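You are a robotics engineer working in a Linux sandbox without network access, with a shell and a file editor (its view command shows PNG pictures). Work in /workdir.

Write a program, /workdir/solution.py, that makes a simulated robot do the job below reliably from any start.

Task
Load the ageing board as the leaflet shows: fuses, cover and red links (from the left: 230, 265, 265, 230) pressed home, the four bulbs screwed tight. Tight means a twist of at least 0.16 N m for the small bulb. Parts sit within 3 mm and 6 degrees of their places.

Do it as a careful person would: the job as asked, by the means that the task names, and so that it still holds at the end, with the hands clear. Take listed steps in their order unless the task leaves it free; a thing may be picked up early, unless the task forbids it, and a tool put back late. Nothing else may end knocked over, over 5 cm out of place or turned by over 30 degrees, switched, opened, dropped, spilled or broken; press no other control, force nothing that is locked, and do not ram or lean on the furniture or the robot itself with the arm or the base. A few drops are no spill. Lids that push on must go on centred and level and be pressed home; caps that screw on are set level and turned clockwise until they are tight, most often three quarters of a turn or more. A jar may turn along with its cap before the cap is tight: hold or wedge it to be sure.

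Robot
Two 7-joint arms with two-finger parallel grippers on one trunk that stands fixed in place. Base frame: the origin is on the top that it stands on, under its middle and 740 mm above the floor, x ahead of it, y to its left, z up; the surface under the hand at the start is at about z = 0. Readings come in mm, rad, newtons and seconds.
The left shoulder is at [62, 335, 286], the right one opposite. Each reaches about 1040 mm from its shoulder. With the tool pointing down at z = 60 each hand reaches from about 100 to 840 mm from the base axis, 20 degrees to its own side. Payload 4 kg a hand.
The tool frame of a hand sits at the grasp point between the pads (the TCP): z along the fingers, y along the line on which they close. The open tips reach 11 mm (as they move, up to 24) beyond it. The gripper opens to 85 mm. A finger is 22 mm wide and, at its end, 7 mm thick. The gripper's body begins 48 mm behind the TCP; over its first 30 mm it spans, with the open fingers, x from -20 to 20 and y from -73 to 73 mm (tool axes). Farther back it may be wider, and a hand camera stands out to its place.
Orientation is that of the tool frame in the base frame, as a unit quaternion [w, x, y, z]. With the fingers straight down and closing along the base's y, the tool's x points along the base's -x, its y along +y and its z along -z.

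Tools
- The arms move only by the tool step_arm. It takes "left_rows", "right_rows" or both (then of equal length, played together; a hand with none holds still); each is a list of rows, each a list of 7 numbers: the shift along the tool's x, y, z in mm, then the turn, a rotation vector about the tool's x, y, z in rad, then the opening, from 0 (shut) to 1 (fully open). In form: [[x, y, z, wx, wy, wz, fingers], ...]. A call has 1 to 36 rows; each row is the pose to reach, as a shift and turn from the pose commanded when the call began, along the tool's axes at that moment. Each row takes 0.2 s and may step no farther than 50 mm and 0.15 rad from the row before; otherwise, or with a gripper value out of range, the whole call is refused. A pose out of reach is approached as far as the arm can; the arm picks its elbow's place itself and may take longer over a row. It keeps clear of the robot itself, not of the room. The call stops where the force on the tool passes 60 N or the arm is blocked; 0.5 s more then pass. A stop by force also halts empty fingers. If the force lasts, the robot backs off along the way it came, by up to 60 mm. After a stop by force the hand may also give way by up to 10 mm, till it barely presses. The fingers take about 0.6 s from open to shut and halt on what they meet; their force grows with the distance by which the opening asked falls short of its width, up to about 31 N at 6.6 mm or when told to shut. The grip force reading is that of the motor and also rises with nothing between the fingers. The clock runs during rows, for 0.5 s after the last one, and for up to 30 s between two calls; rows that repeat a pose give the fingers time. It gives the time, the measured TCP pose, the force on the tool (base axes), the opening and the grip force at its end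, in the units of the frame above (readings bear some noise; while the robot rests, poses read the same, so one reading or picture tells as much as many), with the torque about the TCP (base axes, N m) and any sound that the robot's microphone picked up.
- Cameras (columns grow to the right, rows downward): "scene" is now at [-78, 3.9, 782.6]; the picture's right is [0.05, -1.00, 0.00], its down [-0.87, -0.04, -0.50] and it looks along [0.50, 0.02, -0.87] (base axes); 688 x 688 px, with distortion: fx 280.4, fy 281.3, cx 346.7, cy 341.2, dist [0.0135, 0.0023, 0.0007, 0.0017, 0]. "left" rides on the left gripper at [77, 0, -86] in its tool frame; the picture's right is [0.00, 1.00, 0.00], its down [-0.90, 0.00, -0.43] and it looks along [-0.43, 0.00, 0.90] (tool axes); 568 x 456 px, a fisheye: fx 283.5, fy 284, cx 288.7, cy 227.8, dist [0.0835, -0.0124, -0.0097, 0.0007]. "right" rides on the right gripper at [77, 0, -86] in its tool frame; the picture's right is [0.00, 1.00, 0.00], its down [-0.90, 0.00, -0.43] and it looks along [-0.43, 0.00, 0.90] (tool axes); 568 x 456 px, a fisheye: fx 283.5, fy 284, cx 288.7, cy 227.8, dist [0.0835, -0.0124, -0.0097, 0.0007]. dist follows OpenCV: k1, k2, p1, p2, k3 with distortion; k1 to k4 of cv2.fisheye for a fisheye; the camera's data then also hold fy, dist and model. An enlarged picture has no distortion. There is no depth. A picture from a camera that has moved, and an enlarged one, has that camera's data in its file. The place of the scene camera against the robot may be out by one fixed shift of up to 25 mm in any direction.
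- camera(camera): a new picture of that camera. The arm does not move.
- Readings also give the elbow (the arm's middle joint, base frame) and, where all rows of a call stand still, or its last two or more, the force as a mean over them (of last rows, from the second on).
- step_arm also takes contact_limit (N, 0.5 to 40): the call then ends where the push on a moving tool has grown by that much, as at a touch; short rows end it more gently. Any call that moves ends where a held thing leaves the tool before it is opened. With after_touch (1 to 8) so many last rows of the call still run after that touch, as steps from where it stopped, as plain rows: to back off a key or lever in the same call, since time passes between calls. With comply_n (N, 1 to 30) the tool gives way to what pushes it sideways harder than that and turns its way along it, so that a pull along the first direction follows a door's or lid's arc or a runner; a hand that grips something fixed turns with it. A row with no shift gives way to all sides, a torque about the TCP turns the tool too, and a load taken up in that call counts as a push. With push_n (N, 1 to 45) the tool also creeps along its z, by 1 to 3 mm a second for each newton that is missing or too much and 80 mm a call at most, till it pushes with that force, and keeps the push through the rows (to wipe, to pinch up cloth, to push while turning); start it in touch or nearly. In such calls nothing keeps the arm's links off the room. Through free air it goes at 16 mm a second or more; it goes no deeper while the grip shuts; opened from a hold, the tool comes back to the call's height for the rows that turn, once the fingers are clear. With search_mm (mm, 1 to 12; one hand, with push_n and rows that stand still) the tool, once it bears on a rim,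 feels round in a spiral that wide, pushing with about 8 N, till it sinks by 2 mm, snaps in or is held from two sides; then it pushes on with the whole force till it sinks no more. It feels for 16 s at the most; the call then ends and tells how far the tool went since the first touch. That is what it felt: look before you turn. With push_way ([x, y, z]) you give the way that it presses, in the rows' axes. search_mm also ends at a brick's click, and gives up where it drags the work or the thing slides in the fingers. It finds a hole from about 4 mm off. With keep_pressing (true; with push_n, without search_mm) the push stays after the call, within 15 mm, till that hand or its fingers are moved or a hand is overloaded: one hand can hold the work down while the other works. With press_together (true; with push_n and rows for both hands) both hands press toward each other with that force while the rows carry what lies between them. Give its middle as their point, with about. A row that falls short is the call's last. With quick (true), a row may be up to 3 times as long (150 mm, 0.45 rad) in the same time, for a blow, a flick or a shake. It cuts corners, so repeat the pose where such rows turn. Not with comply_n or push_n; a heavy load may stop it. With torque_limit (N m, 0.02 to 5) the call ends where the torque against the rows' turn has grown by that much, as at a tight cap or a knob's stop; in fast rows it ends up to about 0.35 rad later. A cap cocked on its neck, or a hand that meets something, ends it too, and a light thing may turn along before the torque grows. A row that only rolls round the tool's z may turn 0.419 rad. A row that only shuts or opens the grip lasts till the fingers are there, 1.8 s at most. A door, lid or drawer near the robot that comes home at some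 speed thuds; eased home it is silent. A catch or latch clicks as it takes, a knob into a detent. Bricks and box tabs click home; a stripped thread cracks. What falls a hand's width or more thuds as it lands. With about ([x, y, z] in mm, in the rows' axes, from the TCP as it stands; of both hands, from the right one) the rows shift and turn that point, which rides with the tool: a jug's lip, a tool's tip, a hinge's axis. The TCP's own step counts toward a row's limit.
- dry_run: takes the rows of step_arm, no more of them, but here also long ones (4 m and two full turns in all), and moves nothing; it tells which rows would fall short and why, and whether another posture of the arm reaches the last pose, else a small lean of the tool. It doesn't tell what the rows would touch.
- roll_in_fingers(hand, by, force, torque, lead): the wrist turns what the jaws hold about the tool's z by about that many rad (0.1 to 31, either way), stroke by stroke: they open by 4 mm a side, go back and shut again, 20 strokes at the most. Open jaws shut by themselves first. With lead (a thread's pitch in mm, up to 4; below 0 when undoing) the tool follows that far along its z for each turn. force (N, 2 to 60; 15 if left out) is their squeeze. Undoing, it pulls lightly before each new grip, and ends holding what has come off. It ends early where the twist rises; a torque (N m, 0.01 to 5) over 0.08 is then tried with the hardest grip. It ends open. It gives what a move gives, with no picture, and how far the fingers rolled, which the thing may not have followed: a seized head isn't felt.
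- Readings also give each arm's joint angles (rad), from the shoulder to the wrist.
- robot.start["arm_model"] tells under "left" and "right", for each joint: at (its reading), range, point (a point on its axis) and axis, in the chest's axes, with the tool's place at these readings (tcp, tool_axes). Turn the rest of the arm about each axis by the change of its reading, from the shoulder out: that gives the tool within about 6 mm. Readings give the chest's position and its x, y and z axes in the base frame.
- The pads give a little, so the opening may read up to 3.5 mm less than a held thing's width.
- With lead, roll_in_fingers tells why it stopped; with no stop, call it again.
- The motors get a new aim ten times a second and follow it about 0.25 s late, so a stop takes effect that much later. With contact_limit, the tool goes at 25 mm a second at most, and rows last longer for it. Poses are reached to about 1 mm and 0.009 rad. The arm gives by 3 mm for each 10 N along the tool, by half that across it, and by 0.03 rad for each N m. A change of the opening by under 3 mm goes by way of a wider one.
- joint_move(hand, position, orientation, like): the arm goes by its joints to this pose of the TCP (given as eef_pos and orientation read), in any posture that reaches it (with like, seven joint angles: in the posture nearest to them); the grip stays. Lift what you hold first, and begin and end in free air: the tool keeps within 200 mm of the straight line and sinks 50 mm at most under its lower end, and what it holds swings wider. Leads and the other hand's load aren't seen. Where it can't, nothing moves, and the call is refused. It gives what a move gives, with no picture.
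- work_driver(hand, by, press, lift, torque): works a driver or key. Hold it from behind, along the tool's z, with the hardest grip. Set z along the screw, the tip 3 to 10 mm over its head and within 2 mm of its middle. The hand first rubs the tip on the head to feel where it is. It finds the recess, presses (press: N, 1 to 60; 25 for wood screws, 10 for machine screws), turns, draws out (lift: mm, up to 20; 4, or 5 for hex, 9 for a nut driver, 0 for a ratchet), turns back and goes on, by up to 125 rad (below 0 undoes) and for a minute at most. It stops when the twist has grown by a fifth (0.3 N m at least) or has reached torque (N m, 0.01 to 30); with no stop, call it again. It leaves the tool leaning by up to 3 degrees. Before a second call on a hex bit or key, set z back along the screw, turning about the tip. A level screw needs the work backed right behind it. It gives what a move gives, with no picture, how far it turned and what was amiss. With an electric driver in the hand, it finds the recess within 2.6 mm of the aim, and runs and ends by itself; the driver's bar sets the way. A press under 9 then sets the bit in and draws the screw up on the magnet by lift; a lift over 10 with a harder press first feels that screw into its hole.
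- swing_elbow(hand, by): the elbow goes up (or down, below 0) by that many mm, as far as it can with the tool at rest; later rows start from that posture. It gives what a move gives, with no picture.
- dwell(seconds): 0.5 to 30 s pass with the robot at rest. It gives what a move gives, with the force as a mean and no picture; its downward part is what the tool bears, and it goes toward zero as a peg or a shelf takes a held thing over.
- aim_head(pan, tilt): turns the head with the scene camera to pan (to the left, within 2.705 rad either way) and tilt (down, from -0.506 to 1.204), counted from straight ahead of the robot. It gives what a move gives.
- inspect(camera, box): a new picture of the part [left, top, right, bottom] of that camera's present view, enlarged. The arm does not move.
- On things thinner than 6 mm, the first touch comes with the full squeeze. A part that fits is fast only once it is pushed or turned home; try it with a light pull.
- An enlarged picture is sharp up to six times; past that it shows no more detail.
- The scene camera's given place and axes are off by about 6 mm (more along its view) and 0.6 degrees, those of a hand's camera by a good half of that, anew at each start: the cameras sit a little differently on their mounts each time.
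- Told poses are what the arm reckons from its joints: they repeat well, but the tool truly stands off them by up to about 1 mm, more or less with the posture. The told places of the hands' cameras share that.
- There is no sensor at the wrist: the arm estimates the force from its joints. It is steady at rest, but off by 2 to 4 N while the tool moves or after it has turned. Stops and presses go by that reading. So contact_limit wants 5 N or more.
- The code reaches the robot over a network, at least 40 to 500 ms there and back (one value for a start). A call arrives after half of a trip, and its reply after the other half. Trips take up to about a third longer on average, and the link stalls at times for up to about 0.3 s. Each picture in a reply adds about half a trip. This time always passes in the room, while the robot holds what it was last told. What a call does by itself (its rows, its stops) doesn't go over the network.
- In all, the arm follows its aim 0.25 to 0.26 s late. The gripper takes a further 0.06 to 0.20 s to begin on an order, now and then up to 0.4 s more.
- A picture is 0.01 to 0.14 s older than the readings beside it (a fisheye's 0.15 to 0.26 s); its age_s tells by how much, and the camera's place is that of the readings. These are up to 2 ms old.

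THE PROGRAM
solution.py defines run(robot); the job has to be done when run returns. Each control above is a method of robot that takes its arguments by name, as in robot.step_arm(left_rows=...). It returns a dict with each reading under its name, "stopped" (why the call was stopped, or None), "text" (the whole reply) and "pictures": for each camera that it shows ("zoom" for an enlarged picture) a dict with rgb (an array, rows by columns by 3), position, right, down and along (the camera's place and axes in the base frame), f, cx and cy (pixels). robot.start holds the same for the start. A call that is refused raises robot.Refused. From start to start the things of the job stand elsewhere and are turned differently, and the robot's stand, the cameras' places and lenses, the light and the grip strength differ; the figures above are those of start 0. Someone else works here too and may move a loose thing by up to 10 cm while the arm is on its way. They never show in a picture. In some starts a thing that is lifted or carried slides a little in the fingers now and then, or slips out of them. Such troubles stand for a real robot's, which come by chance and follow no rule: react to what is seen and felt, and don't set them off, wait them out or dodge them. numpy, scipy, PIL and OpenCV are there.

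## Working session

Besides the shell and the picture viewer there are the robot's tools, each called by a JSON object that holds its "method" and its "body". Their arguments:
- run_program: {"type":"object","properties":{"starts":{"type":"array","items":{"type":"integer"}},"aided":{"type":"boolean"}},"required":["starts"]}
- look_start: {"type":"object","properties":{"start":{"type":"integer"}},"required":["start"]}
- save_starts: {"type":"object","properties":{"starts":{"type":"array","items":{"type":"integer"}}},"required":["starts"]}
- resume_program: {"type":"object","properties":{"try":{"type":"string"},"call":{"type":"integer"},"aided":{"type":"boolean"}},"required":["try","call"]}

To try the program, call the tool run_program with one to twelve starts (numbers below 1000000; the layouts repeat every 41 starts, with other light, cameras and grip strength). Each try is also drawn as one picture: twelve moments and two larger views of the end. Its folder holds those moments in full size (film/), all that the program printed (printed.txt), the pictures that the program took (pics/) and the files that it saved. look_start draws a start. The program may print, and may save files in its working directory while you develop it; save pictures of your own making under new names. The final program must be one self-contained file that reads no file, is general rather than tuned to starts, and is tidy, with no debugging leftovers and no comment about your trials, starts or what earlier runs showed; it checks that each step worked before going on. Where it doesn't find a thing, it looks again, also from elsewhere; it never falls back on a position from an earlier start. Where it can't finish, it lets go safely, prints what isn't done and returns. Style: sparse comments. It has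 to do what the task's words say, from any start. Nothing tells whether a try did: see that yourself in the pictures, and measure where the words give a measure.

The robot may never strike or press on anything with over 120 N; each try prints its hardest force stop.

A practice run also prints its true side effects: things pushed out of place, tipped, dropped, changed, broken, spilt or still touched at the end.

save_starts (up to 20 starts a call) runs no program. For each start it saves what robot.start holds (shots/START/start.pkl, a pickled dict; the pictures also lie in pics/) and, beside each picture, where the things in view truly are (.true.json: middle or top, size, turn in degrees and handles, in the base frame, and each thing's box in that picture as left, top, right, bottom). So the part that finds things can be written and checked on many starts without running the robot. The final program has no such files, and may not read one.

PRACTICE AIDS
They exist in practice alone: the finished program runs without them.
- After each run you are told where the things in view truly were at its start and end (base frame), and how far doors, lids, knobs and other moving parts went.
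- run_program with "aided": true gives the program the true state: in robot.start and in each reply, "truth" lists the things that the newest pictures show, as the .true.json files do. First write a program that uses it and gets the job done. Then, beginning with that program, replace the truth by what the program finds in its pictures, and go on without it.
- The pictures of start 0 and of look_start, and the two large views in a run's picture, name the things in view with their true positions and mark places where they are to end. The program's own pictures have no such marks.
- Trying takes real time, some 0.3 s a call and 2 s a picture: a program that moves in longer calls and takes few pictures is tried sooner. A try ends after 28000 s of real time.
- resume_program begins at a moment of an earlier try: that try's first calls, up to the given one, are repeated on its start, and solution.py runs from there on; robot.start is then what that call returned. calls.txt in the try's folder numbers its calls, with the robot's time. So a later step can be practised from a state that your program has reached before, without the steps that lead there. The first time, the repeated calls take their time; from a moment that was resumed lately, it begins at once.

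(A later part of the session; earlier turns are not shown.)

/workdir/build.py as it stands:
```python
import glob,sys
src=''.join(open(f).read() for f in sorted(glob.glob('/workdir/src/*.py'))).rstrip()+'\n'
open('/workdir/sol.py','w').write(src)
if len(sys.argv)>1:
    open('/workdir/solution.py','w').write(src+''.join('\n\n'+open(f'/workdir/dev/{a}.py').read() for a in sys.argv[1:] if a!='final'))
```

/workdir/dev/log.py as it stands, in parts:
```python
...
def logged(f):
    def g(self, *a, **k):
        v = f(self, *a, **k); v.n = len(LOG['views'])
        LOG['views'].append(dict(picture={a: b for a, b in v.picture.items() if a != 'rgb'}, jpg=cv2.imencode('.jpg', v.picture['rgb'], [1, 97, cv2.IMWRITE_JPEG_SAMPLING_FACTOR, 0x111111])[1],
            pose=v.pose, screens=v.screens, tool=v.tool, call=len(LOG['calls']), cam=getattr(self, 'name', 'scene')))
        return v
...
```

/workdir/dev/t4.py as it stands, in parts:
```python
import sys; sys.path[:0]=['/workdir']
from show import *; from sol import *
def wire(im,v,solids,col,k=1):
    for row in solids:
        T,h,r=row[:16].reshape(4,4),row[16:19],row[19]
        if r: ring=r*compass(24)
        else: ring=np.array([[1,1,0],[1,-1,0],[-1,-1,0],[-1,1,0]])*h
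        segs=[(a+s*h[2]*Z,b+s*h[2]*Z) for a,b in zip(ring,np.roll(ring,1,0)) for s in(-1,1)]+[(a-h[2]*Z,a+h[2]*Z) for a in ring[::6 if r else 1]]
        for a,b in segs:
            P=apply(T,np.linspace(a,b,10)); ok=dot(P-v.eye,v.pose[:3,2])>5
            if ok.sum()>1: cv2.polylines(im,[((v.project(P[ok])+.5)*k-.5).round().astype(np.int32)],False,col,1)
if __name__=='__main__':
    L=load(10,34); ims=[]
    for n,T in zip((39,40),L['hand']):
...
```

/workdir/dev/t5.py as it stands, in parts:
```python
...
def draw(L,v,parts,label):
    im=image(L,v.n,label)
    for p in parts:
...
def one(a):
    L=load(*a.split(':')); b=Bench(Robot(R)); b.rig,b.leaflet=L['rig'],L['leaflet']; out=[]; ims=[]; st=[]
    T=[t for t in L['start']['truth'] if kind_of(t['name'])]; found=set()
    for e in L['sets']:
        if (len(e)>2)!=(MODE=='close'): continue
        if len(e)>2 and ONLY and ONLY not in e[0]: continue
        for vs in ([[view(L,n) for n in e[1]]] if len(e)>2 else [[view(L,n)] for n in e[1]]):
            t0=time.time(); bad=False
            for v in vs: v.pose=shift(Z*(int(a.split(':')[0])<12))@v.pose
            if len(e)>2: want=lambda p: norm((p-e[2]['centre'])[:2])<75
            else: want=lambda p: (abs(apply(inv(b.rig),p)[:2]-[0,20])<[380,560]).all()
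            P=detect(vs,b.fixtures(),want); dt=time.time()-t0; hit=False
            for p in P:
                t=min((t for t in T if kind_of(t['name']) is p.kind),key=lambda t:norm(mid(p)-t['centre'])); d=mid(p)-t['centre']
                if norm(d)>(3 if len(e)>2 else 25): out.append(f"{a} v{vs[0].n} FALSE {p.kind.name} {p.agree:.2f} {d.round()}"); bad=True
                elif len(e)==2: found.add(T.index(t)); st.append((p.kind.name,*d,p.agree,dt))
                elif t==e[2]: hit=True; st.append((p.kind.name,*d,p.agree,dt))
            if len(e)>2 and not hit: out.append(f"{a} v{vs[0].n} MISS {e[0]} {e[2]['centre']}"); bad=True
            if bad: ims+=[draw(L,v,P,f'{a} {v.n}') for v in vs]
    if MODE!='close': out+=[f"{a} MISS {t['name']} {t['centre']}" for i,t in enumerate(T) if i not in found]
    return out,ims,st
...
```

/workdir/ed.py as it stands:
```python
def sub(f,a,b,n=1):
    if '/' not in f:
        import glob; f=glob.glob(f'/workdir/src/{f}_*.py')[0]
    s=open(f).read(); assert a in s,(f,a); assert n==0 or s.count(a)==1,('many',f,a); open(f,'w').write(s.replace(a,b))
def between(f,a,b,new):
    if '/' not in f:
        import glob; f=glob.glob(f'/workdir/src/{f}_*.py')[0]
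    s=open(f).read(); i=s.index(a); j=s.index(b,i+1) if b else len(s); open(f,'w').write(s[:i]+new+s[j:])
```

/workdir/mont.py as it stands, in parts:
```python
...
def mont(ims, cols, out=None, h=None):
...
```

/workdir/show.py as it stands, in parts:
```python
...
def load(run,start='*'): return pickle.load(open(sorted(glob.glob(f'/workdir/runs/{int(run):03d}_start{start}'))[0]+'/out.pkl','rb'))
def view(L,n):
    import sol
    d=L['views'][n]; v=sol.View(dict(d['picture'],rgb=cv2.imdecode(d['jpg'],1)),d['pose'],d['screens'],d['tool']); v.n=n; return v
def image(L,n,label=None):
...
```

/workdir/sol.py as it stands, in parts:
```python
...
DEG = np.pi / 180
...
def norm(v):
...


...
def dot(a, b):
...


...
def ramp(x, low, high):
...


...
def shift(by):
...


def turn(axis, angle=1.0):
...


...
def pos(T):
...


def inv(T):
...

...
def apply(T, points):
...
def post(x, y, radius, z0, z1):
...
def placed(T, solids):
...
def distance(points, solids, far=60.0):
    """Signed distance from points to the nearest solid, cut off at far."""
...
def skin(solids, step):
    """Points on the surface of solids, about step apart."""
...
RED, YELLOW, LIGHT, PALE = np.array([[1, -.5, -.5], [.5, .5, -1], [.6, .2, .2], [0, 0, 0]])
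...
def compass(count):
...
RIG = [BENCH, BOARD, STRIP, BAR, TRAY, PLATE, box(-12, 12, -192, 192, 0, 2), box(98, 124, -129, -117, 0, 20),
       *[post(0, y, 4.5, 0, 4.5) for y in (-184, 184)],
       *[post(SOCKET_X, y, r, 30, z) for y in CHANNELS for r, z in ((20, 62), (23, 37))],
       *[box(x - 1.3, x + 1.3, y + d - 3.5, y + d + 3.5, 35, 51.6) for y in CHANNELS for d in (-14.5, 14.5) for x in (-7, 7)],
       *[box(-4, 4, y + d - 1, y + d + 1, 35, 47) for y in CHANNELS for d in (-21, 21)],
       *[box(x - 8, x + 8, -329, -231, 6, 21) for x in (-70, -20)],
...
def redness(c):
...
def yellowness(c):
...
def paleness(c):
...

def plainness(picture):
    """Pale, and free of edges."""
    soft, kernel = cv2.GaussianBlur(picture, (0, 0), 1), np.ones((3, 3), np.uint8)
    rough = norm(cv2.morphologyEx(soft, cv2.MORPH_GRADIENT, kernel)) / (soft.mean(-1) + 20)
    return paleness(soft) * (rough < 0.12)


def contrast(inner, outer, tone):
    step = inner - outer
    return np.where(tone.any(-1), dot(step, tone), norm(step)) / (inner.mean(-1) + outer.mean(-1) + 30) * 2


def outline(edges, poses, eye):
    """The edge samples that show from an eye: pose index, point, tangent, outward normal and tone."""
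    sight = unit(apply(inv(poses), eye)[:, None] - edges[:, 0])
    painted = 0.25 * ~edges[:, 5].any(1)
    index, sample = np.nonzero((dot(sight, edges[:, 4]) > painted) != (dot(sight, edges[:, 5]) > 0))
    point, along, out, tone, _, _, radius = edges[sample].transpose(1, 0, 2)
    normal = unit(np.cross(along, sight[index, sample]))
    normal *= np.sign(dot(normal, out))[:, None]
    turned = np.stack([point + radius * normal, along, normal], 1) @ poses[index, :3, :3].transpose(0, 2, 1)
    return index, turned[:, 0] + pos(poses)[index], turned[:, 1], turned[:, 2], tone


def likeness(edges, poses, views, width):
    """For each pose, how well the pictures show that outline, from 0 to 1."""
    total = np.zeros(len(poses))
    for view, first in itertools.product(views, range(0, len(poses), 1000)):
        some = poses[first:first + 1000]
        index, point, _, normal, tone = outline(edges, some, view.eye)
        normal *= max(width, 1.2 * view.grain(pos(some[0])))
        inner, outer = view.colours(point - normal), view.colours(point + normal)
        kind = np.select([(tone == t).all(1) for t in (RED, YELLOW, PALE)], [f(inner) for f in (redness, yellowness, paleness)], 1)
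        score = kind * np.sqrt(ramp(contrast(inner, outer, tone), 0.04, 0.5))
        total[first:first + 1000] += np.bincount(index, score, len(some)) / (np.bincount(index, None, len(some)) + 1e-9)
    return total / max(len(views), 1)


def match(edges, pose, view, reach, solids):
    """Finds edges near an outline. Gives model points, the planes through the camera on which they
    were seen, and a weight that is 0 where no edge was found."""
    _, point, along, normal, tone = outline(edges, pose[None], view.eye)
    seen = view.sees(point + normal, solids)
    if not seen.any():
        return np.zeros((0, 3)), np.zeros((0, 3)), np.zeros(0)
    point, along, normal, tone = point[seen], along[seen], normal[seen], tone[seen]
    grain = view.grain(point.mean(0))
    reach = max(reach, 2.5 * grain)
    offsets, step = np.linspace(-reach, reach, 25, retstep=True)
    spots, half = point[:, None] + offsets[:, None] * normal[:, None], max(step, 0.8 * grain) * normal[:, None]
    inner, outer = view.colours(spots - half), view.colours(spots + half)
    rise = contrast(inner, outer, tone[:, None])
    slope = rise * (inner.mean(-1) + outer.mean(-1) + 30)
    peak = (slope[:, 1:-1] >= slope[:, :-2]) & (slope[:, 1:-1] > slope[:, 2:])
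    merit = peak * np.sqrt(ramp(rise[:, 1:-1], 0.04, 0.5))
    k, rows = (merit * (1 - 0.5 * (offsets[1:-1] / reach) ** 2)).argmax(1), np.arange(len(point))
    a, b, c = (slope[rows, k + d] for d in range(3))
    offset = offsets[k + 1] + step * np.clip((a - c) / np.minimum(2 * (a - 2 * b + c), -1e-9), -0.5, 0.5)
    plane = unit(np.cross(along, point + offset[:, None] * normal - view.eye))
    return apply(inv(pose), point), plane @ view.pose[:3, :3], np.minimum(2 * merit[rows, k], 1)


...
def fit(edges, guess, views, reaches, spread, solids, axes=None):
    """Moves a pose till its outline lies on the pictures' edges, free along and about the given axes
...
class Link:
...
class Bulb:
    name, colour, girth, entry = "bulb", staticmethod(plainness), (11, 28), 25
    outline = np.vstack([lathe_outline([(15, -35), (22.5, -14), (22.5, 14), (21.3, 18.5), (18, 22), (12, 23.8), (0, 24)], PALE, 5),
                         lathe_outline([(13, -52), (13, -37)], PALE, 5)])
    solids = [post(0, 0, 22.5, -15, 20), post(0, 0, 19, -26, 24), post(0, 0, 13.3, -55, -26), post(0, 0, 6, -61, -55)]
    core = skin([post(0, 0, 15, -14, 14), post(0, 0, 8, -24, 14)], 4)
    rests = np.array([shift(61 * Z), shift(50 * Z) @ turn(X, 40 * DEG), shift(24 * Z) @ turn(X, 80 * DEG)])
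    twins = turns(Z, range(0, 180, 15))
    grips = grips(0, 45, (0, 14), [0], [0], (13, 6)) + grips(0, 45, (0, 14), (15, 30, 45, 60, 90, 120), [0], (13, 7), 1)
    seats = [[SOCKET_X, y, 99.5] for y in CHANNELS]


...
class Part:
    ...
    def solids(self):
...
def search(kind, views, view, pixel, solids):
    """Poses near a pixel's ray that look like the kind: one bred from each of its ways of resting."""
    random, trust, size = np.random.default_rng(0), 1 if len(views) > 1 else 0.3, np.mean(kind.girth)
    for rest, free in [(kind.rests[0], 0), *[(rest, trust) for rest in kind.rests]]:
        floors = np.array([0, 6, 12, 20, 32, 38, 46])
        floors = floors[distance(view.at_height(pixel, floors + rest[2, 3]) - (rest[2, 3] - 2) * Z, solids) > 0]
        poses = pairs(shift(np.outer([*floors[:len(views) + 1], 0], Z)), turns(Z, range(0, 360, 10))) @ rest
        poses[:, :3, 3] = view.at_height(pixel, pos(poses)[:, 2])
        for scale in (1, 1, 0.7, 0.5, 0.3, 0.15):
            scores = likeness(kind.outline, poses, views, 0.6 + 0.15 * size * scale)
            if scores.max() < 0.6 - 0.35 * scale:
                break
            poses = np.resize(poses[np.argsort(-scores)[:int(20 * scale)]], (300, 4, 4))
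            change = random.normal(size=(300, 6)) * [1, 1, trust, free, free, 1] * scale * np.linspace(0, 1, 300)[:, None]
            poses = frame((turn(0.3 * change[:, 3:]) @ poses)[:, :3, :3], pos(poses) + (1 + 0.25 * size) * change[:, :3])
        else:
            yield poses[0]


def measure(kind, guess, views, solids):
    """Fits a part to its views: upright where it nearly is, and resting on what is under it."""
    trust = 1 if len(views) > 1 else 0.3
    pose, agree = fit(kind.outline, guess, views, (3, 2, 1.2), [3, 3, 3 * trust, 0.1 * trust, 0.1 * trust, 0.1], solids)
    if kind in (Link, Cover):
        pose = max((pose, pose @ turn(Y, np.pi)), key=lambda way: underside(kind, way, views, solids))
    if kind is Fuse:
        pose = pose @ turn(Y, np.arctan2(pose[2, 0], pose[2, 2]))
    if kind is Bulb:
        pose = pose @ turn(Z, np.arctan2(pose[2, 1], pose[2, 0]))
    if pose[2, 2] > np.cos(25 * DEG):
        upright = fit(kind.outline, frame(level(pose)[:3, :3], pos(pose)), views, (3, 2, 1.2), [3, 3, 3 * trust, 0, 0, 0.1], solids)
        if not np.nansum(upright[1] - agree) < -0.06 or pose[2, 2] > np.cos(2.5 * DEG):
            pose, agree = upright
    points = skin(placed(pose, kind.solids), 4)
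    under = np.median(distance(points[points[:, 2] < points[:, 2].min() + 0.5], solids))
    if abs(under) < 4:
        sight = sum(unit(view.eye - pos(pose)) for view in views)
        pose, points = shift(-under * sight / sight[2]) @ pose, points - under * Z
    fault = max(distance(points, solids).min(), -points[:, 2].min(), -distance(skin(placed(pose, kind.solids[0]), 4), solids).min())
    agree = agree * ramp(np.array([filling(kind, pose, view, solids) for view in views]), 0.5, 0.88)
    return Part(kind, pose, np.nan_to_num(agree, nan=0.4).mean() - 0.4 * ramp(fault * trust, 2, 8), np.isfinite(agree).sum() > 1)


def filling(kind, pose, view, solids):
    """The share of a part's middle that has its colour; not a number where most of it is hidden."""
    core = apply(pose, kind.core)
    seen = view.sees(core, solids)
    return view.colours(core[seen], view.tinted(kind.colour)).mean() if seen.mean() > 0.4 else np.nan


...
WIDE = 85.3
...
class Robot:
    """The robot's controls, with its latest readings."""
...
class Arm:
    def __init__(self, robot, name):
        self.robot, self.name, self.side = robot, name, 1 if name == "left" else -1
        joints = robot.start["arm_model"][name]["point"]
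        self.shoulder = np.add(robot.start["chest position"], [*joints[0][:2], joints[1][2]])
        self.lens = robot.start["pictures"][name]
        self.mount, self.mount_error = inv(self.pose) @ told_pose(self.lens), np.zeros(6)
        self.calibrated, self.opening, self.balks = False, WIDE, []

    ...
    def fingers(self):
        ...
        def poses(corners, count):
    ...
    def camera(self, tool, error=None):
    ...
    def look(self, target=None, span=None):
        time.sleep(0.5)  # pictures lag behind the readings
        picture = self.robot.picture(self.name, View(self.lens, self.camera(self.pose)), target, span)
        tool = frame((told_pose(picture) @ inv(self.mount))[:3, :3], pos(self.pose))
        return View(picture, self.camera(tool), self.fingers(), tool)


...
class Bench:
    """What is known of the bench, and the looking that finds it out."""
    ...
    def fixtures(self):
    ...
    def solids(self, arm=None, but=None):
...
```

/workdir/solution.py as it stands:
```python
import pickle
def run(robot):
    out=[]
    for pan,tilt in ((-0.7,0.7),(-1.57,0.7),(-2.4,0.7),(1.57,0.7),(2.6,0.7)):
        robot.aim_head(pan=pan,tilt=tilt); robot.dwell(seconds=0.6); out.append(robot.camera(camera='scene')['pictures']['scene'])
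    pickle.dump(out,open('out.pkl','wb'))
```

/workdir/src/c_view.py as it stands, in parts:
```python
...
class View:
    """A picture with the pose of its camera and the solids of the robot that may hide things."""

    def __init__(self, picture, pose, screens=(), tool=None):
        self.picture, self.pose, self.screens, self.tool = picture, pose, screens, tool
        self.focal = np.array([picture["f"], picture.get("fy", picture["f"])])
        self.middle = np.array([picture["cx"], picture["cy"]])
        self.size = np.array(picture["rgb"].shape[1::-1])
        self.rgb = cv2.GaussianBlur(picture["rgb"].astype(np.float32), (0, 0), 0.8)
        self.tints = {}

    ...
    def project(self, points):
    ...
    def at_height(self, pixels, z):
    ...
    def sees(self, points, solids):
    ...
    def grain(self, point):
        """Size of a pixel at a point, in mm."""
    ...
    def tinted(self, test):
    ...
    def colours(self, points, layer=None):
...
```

```bash
cd /workdir && cat > /tmp/a.py <<'E'
import sys; sys.path[:0]=['/workdir/dev']
from t5 import *
ims=[]
for a,n in (('9:20',7),('10:31',7),('10:24',22)):
    L=load(*a.split(':')); v=view(L,n); ims.append(image(L,n))
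    ims.append(cv2.cvtColor(np.uint8(255*v.tinted(plainness)),cv2.COLOR_GRAY2BGR))
    c=v.rgb; w=(c[...,0]-c[...,2])/(c.mean(-1)+10); ims.append(cv2.applyColorMap(np.uint8(255*ramp(w,-.2,.25)),cv2.COLORMAP_JET))
mont(ims,3,'v/a.png',480)
E
python3 /tmp/a.py
```

```text
(no output)
```

View /workdir/v/a.png

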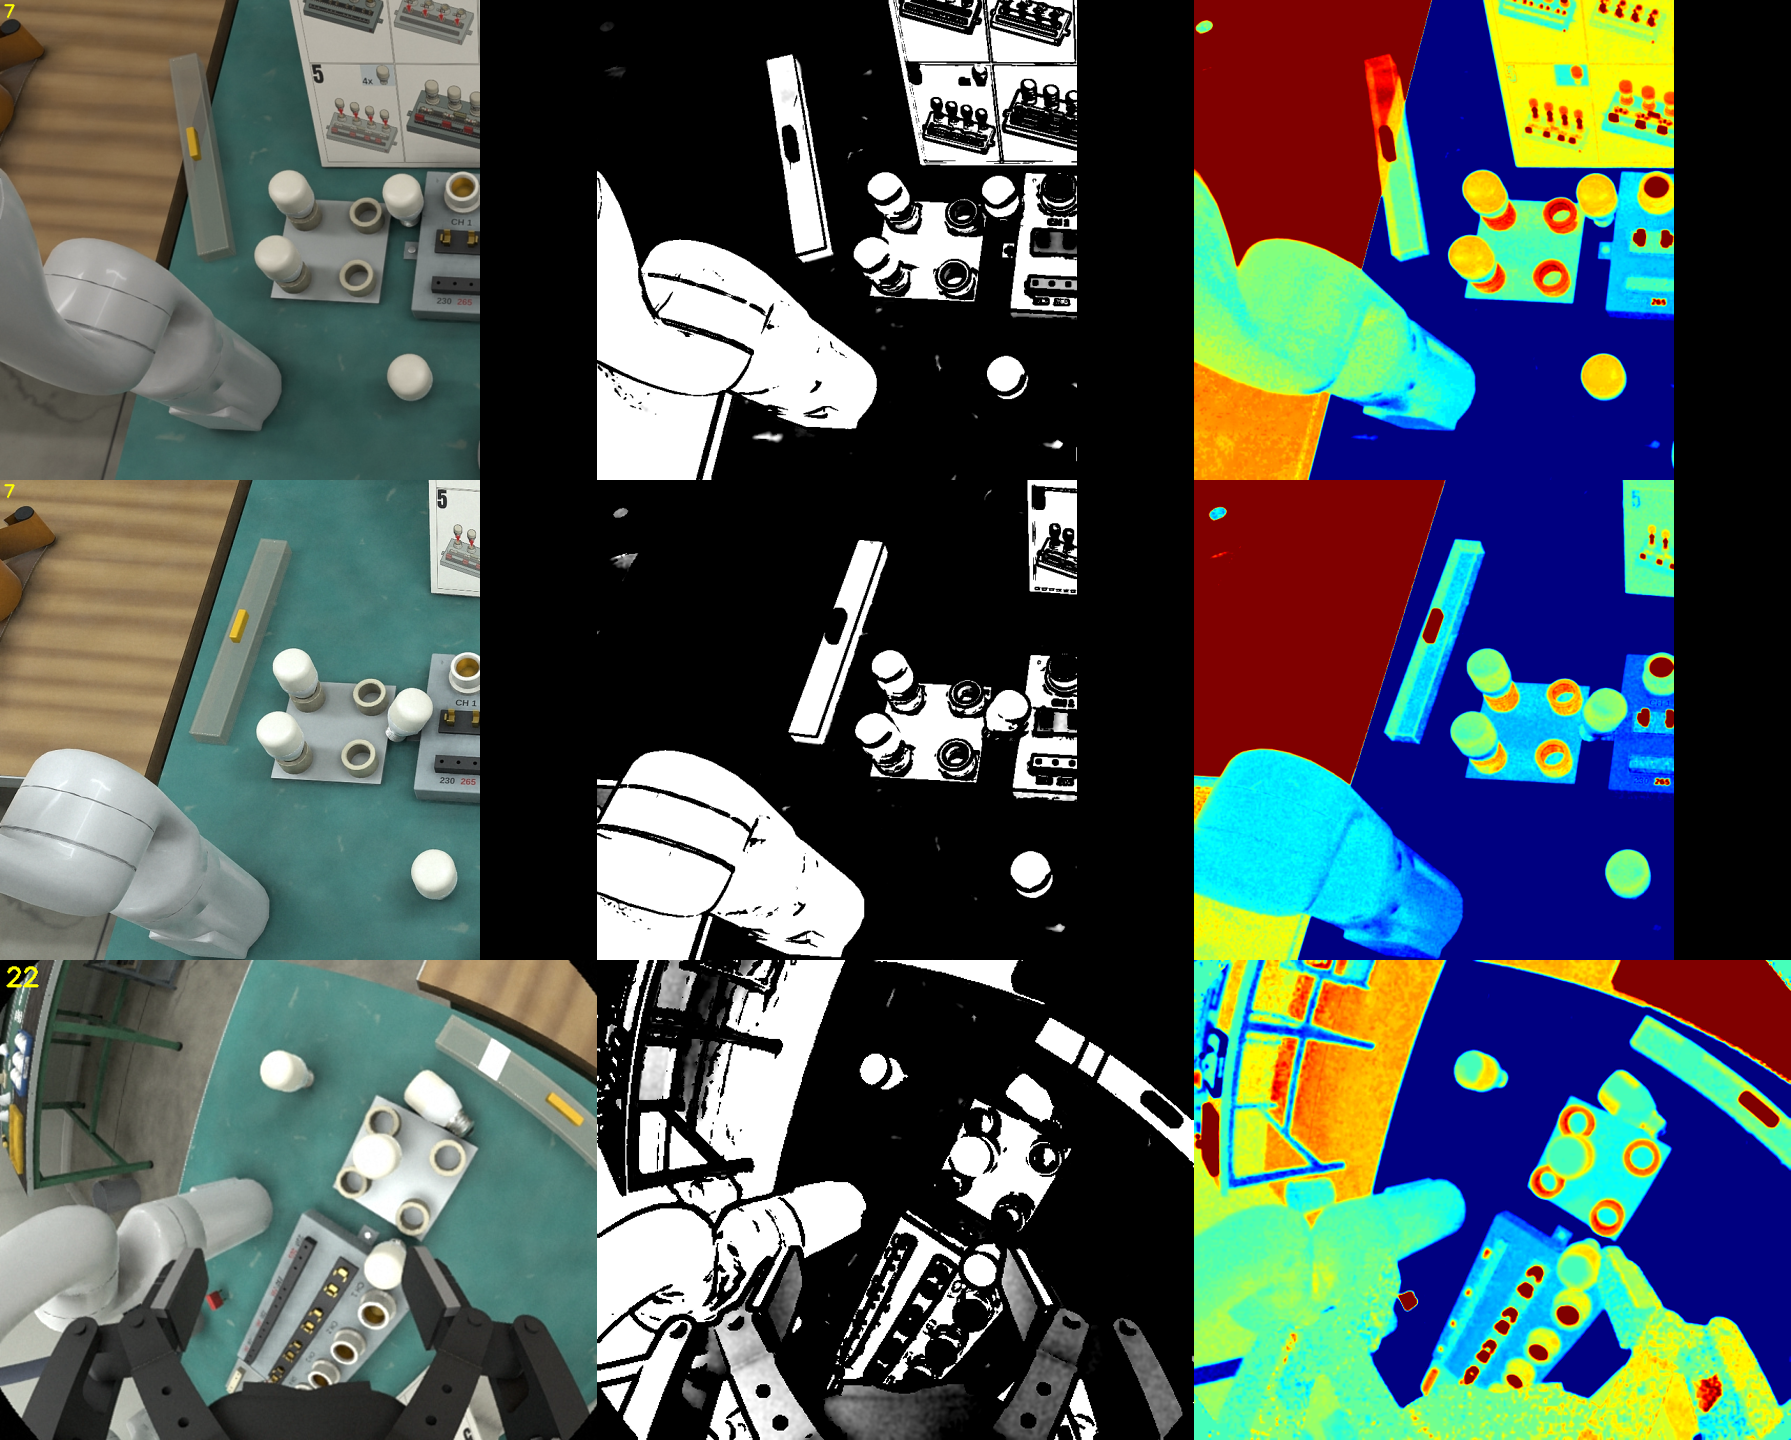

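```bash
cd /workdir && cat > /tmp/a.py <<'E'
import sys; sys.path[:0]=['/workdir/dev']
from t5 import *
def warmth(c): return (c[...,0]-c[...,2])/(c.mean(-1)+10)
for a in '9:2 9:20 10:24 10:25 10:31 10:34 11:12 11:6 11:26 11:32 11:38'.split():
    L=load(*a.split(':')); b=Bench(Robot(R)); b.rig,b.leaflet=L['rig'],L['leaflet']; D={}
    P={'board':apply(b.rig,[[x,y,32] for x in(-32,-28) for y in range(-150,151,10)]),'tray':apply(b.rig,[[x,y,6] for x in(5,55) for y in range(-335,-220,8)]+[[-5,y,6] for y in range(230,330,6)]),
       'bulb':np.vstack([t['centre']+(24 if t['centre'][2]>40 else 0)*Z+r*compass(8) for t in L['start']['truth'] if 'bulb' in t['name'] and t['centre'][2]>40 for r in(7,14)])}
    for n,d in enumerate(L['views']):
        v=view(L,n)
        for k,p in P.items():
            s=v.sees(p,b.fixtures())
            if s.sum()>10: c=v.colours(p[s]); D.setdefault(d['cam'],{}).setdefault(k,[]).append((100*np.median(warmth(c)),np.median(c.mean(-1))))
    print(a,' | '.join(cam[0]+' '+' '.join(f"{k[:2]} {np.min(x,0)[0]:.0f}..{np.max(x,0)[0]:.0f}({np.max(x,0)[1]:.0f})" for k,x in sorted(d.items())) for cam,d in sorted(D.items())))
E
python3 /tmp/a.py
```

```text
9:2 l bo -9..-8(152) bu 5..8(240) tr -5..-3(219) | r bo -11..-10(122) bu 6..6(172) tr -6..-4(197) | s bo -7..-7(138) bu 3..8(209) tr -2..-2(160)
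9:20 l bo -6..-5(161) bu 8..13(237) tr -1..10(238) | r bo -7..-5(128) bu 9..10(192) tr -2..-1(192) | s bo -5..-5(128) bu 10..10(197) tr -1..0(149)
10:24 l bo -7..-6(190) bu 0..10(254) tr -2..10(254) | r bo -7..-7(147) bu 8..8(187) tr -3..-1(211) | s bo -5..-4(162) bu 8..10(243) tr -0..1(192)
10:25 l bo -8..-7(146) bu 7..9(212) tr -4..-1(215) | r bo -8..-8(131) bu 7..8(200) tr -4..-2(191) | s bo -17..-16(123) bu -2..-2(186) tr -12..-11(144)
10:31 l bo -13..1(172) bu -0..3(219) tr -9..1(189) | r bo -5..-4(177) bu 4..11(251) tr -1..1(253) | s bo -8..-6(62) bu 2..3(250) tr -6..10(179)
10:34 l bo -9..-9(145) bu 5..7(202) tr -4..5(183) | r bo -10..-9(165) bu 5..6(215) tr -5..-3(241) | s bo -5..-4(159) bu 10..10(138) tr 1..7(183)
11:12 l bo -17..-15(199) bu -0..-0(254) tr -11..-1(248) | r bo -6..-5(180) bu 9..10(236) tr -2..-0(233) | s bo -6..-6(172) bu 6..8(245) tr -1..1(196)
11:6 l bo -4..-2(166) bu 9..12(242) tr 1..2(239) | r bo -7..-7(130) bu 8..8(166) tr -4..-2(169) | s bu 9..9(213) tr -1..-0(167)
11:26 l bo -5..-5(159) bu 9..13(230) tr -1..1(173) | r bo -15..-15(163) bu -0..0(213) tr -11..-9(219) | s bo -1..-0(152) bu 14..14(226) tr 5..6(177)
11:32 l bo -6..-6(163) bu 8..11(233) tr -2..4(206) | r bo -12..-12(146) bu 3..4(201) tr -8..-7(195) | s bo -19..-17(161) bu -4..-2(246) tr -13..-12(191)
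11:38 l bo -6..-5(177) bu 5..9(249) tr -2..9(234) | r bo -7..-7(161) bu 9..9(177) tr -2..-2(191) | s bo -10..-10(146) tr -5..-1(167)
```

```bash
cd /workdir && python3 - <<'E'
from ed import *
between('d',"def plainness","def contrast",'''def warmth(c):
    return (c[..., 0] - c[..., 2]) / (c.mean(-1) + 10)


def creaminess(picture):
    soft = cv2.GaussianBlur(picture, (0, 0), 1.2)
    cream = ramp(abs(warmth(soft) - 0.095), 0.07, 0.045)
    return paleness(soft) * np.maximum(cream, ramp(soft[..., 0], 245, 252))


def white_balance(views, rig):
    """The gain of blue with which the board and the tray show their own greys."""
    greys = [([[-30, y, 32] for y in range(-150, 151, 10)], -0.06), ([[5, y, 6] for y in range(-335, -220, 8)], -0.01)]
    casts = []
    for view, (points, grey) in itertools.product(views, greys):
        points = apply(rig, points)
        colours = view.colours(points[view.sees(points, placed(rig, RIG))]) / [1, 1, view.blue]
        casts.extend(warmth(colours[colours.max(1) < 245]) - grey)
    return np.exp(1.07 * np.median([0, *casts]))


''')
sub('c',"screens=(), tool=None):","screens, blue=1, tool=None):")
sub('c',"self.screens, self.tool = picture, pose, screens, tool","self.screens, self.blue, self.tool = picture, pose, screens, blue, tool")
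sub('c','picture["rgb"].astype(np.float32)','picture["rgb"] * np.float32([1, 1, blue])')
sub('f',"View(self.lens, self.camera(self.pose))","View(self.lens, self.camera(self.pose), [])")
sub('f',"self.fingers(), tool)","self.fingers(), self.blue, tool)")
sub('f',"self.calibrated, self.opening, self.balks = False, WIDE, []","self.calibrated, self.blue, self.opening, self.balks = False, 1, WIDE, []")
sub('e',"staticmethod(plainness), (11, 28)","staticmethod(creaminess), (9, 30)")
sub('e',"skin([post(0, 0, 15, -14, 14), post(0, 0, 8, -24, 14)], 4)","skin([post(0, 0, 17, 8, 16), post(0, 0, 9, 8, 19)], 4)")
sub('e',"for view in views]), 0.5, 0.88)","for view in views]), 0.45, 0.85)")
sub('e',"        poses[:, :3, 3] = view.at_height(pixel, pos(poses)[:, 2])\n","        middles = apply(poses, kind.core.mean(0))\n        poses = shift(view.at_height(pixel, middles[:, 2]) - middles) @ poses\n")
sub('/workdir/show.py',"d['screens'],d['tool'])","d['screens'],d.get('blue',1),d['tool'])")
sub('/workdir/dev/log.py',"tool=v.tool,","tool=v.tool, blue=v.blue,")
sub('/workdir/dev/t5.py',"found=set()\n","""found=set()
    for cam in ('scene','left','right'):
        ns=[n for n,d in enumerate(L['views']) if d['cam']==cam]; g=white_balance([view(L,n) for n in (ns[-3:] if cam=='scene' else ns[:3])],b.rig)
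        for n in ns: L['views'][n]['blue']=g
""")
sub('/workdir/dev/t5.py',"{d.round()}\"","{d.round()} at {apply(inv(b.rig),pos(p.pose)).round()}\"")
E
python3 build.py; cat > /tmp/a.py <<'E'
import sys; sys.path[:0]=['/workdir/dev']
from t5 import *
ims=[]
for a,n,c in (('9:20',17,[264.5,-308,12.5]),):
    L=load(*a.split(':')); b=Bench(Robot(R)); b.rig,b.leaflet=L['rig'],L['leaflet']; vs=[view(L,n),view(L,n+1)]
    for v in vs: v.pose=shift(Z)@v.pose
    t=[e[2] for e in L['sets'] if e[1][0]==n][0]; print(t)
    g=shift(c)@turn(Z,(t['yaw']+90)*DEG)@turn(Y,90*DEG)
    f,ag=fit(Link.outline,g,vs,(3,2,1.2),[3,3,3,.1,.1,.1],b.fixtures()); print(pos(f),f[2],ag,[v.grain(pos(f)) for v in vs])
    for v in vs:
        u=v.project(pos(f)).astype(int); ims.append(draw(L,v,[Part(Link,f)],'')[u[1]-110:u[1]+110,u[0]-110:u[0]+110])
mont(ims,2,'v/b.png',440)
E
python3 /tmp/a.py; time python3 dev/t5.py wide 9:2 9:20 10:24 10:25 10:31 10:34 11:12 11:6 11:26 11:32 11:38
```

```text
{'name': 'red link plug', 'centre': [259.0, -304.0, 13.0], 'size': [30.0, 13.0, 38.0], 'yaw': 57.0, 'tilt': 90, 'foot_top_z': [6.0, 19.0]}
[ 264.92 -308.07   13.09] [-1.    0.06  0.04 13.09] [0.72 0.62] [np.float64(0.3374977188346573), np.float64(0.35267535725060467)]
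9:2 v5 FALSE bulb 0.63 [ 181. -278.  -17.] at [221. -21.  36.]
9:2 v5 FALSE bulb 0.82 [ 188. -306.  -28.] at [226. -85.  25.]
9:2 v6 FALSE bulb 0.88 [-15.  -9.  25.] at [ 22. 230.  92.]
9:2 v6 FALSE bulb 0.78 [ 181. -132.   -3.] at [210. 117.  60.]
9:2 v6 FALSE bulb 0.61 [ 167. -291.   -7.] at [196. -43.  56.]
9:2 v7 FALSE bulb 0.92 [-14.  -9.  25.] at [ 22. 230.  92.]
9:2 v7 FALSE bulb 0.89 [ 203. -129.  -27.] at [239. 128.  24.]
9:2 v8 FALSE bulb 0.81 [ 181. -463.  -26.] at [ 215. -242.   24.]
9:2 v24 FALSE bulb 0.63 [ 178. -285.  -12.] at [207. -54.  52.]
9:2 v24 FALSE bulb 0.62 [ 198. -150.   14.] at [233. 106.  70.]
9:20 v6 FALSE bulb 0.74 [ 76. -27.   4.] at [110. 171.  62.]
9:20 v6 FALSE bulb 0.81 [ 95. -95. -21.] at [136.  78.  27.]
9:20 v6 FALSE bulb 0.83 [ 83. -44. -15.] at [119. 129.  32.]
9:20 v6 FALSE bulb 0.62 [89. 57. 21.] at [132. 265.  70.]
9:20 v7 FALSE bulb 0.76 [ 78. -25.   1.] at [112. 173.  59.]
9:20 v7 FALSE bulb 0.88 [-16.  -8.  24.] at [ 20. 312.  91.]
9:20 v7 FALSE bulb 0.71 [87. 55. 23.] at [132. 263.  68.]
9:20 v8 FALSE bulb 0.63 [ 100. -289.   -4.] at [ 137. -106.   55.]
9:20 v8 FALSE bulb 0.71 [  89. -152.    5.] at [128.  28.  62.]
9:20 v28 FALSE bulb 0.72 [ 76. -28.   4.] at [108. 294.  72.]
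9:20 v28 FALSE bulb 0.62 [  32. -220.   -5.] at [ 67. -24.  53.]
10:24 v5 FALSE bulb 0.70 [ 146. -241.   -3.] at [181. -43.  54.]
10:24 v5 FALSE bulb 0.80 [ 155. -309.  -21.] at [ 202. -136.   23.]
10:24 v5 FALSE bulb 0.63 [ 146. -174.   -6.] at [178.  10.  52.]
10:24 v6 FALSE bulb 0.66 [ 145. -241.   -1.] at [180. -43.  56.]
10:24 v6 FALSE bulb 0.74 [ 173. -359.  -10.] at [ 200. -160.   37.]
10:25 v5 FALSE bulb 0.68 [ 247. -254.   13.] at [186. -40.  37.]
10:25 v6 FALSE bulb 0.72 [ 256. -254.    1.] at [197. -41.  22.]
10:25 v6 FALSE bulb 0.68 [ 246. -129.   16.] at [175.  68.  52.]
10:25 v30 FALSE bulb 0.73 [ 255. -110.   15.] at [191.  97.  50.]
10:31 v5 FALSE bulb 0.66 [ 209. -221.   -9.] at [208. -48.  34.]
10:31 v6 FALSE bulb 0.64 [ 209. -153.    0.] at [198.  47.  53.]
10:31 v6 FALSE bulb 0.61 [ 203. -249.   -3.] at [193. -67.  52.]
10:31 v6 FALSE bulb 0.81 [222. -55. -19.] at [222. 153.  25.]
10:31 v6 FALSE bulb 0.65 [237. -49.  27.] at [232. 160.  70.]
10:31 v7 FALSE bulb 0.73 [223. -57. -18.] at [221. 151.  27.]
10:31 v8 FALSE bulb 0.70 [ 205. -303.   12.] at [201. -99.  64.]
10:31 v26 FALSE bulb 0.77 [228. -39. -22.] at [228. 169.  23.]
10:31 v26 FALSE bulb 0.67 [212. -49.  11.] at [206. 139.  69.]
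10:34 v6 FALSE bulb 0.76 [ 225. -235.   -7.] at [231.  -1.  23.]
bulb 80 mean [-0.52  0.41  0.26  0.91 10.92] sd [3.52 2.56 5.93] agree [0.61 0.66 0.67 0.71 0.72]
cover 19 mean [-0.77  0.08  0.33  0.99  8.93] sd [1.37 1.87 1.39] agree [0.88 1.   1.   1.   1.  ]
fuse 96 mean [-0.05  0.13 -1.41  0.86 10.15] sd [1.65 1.26 3.13] agree [0.73 0.74 0.74 0.74 0.74]
link 88 mean [-0.39  0.13  0.02  0.99 10.42] sd [2.44 2.31 3.13] agree [0.95 0.95 0.95 0.96 0.96]
real	4m52.741s
user	8m46.180s
sys	0m0.660s
```

View /workdir/v/b.png

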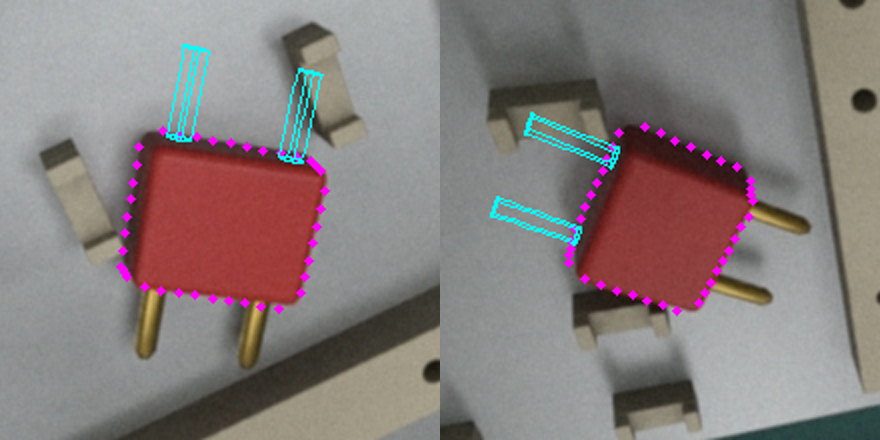

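```bash
cd /workdir && python3 - <<'E'
from ed import *
between('d',"def contrast","def outline",'''def rise(inner, outer, tone):
    return np.where(tone.any(-1) & (tone != RED).any(-1), dot(inner - outer, tone), norm(inner - outer))


def contrast(inner, outer, tone):
    """How clearly two colours make an edge of a tone, from 0 to 1."""
    clear = np.sqrt(ramp(rise(inner, outer, tone) / (inner.mean(-1) + outer.mean(-1) + 30), 0.02, 0.25))
    return np.where((tone == RED).all(-1), clear * ramp(redness(inner) - redness(outer), 0, 0.7), clear)


''')
sub('d',"score = kind * np.sqrt(ramp(contrast(inner, outer, tone), 0.04, 0.5))","score = kind * contrast(inner, outer, tone)")
sub('d',"for t in (RED, YELLOW, PALE)], [f(inner) for f in (redness, yellowness, paleness)], 1)","for t in (YELLOW, PALE)], [yellowness(inner), paleness(inner)], 1)")
sub('d',"normal *= max(width, 1.2 * view","normal *= max(width, 2 * view")
between('d',"    spots, half = point","    k, rows =",'''    spots, pixel = point[:, None] + offsets[:, None] * normal[:, None], max(step, 0.8 * grain) * normal[:, None]
    slope = rise(view.colours(spots - pixel), view.colours(spots + pixel), tone[:, None])
    inner, outer = view.colours(spots - 2 * pixel), view.colours(spots + 3 * pixel)
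    sharp = slope > 0.3 * rise(inner, outer, tone[:, None])
    peak = (slope[:, 1:-1] >= slope[:, :-2]) & (slope[:, 1:-1] > slope[:, 2:])
    merit = peak * (sharp * contrast(inner, outer, tone[:, None]))[:, 1:-1]
''')
sub('e',"view.at_height(pixel, floors + rest[2, 3]) - (rest[2, 3] - 2) * Z, solids) > 0]","view.at_height(pixel, floors + rest[2, 3]), solids) > kind.girth[0]]")
sub('e',"floors[:len(views) + 1]","floors[:2 * len(views)]")
between('e',"    fault = max(","\n\ndef filling",'''    sunk = -distance(skin(placed(pose, kind.solids[0]), 4), solids).min()
    fault = max(trust * distance(points, solids).min(), -trust * points[:, 2].min(), np.sqrt(trust) * sunk)
    agree = agree * ramp(np.array([filling(kind, pose, view, solids) for view in views]), 0.45, 0.85)
    shown = agree[np.isfinite(agree)]
    return Part(kind, pose, shown.sum() / max(len(shown), 1) - 0.4 * ramp(fault, 2, 7), len(shown) > 1)
''')
E
python3 build.py; (python3 dev/t5.py wide 9:2 9:20 10:24 10:25 10:31 10:34 11:12 11:6 11:26 11:32 11:38; cp v/a.png v/wide.png; python3 dev/t5.py close 9:2 9:20 10:24 10:25 10:31 10:34 11:12 11:6 11:26 11:32 11:38) > /tmp/t5.txt 2>&1 &
```

```text
(no output)
```

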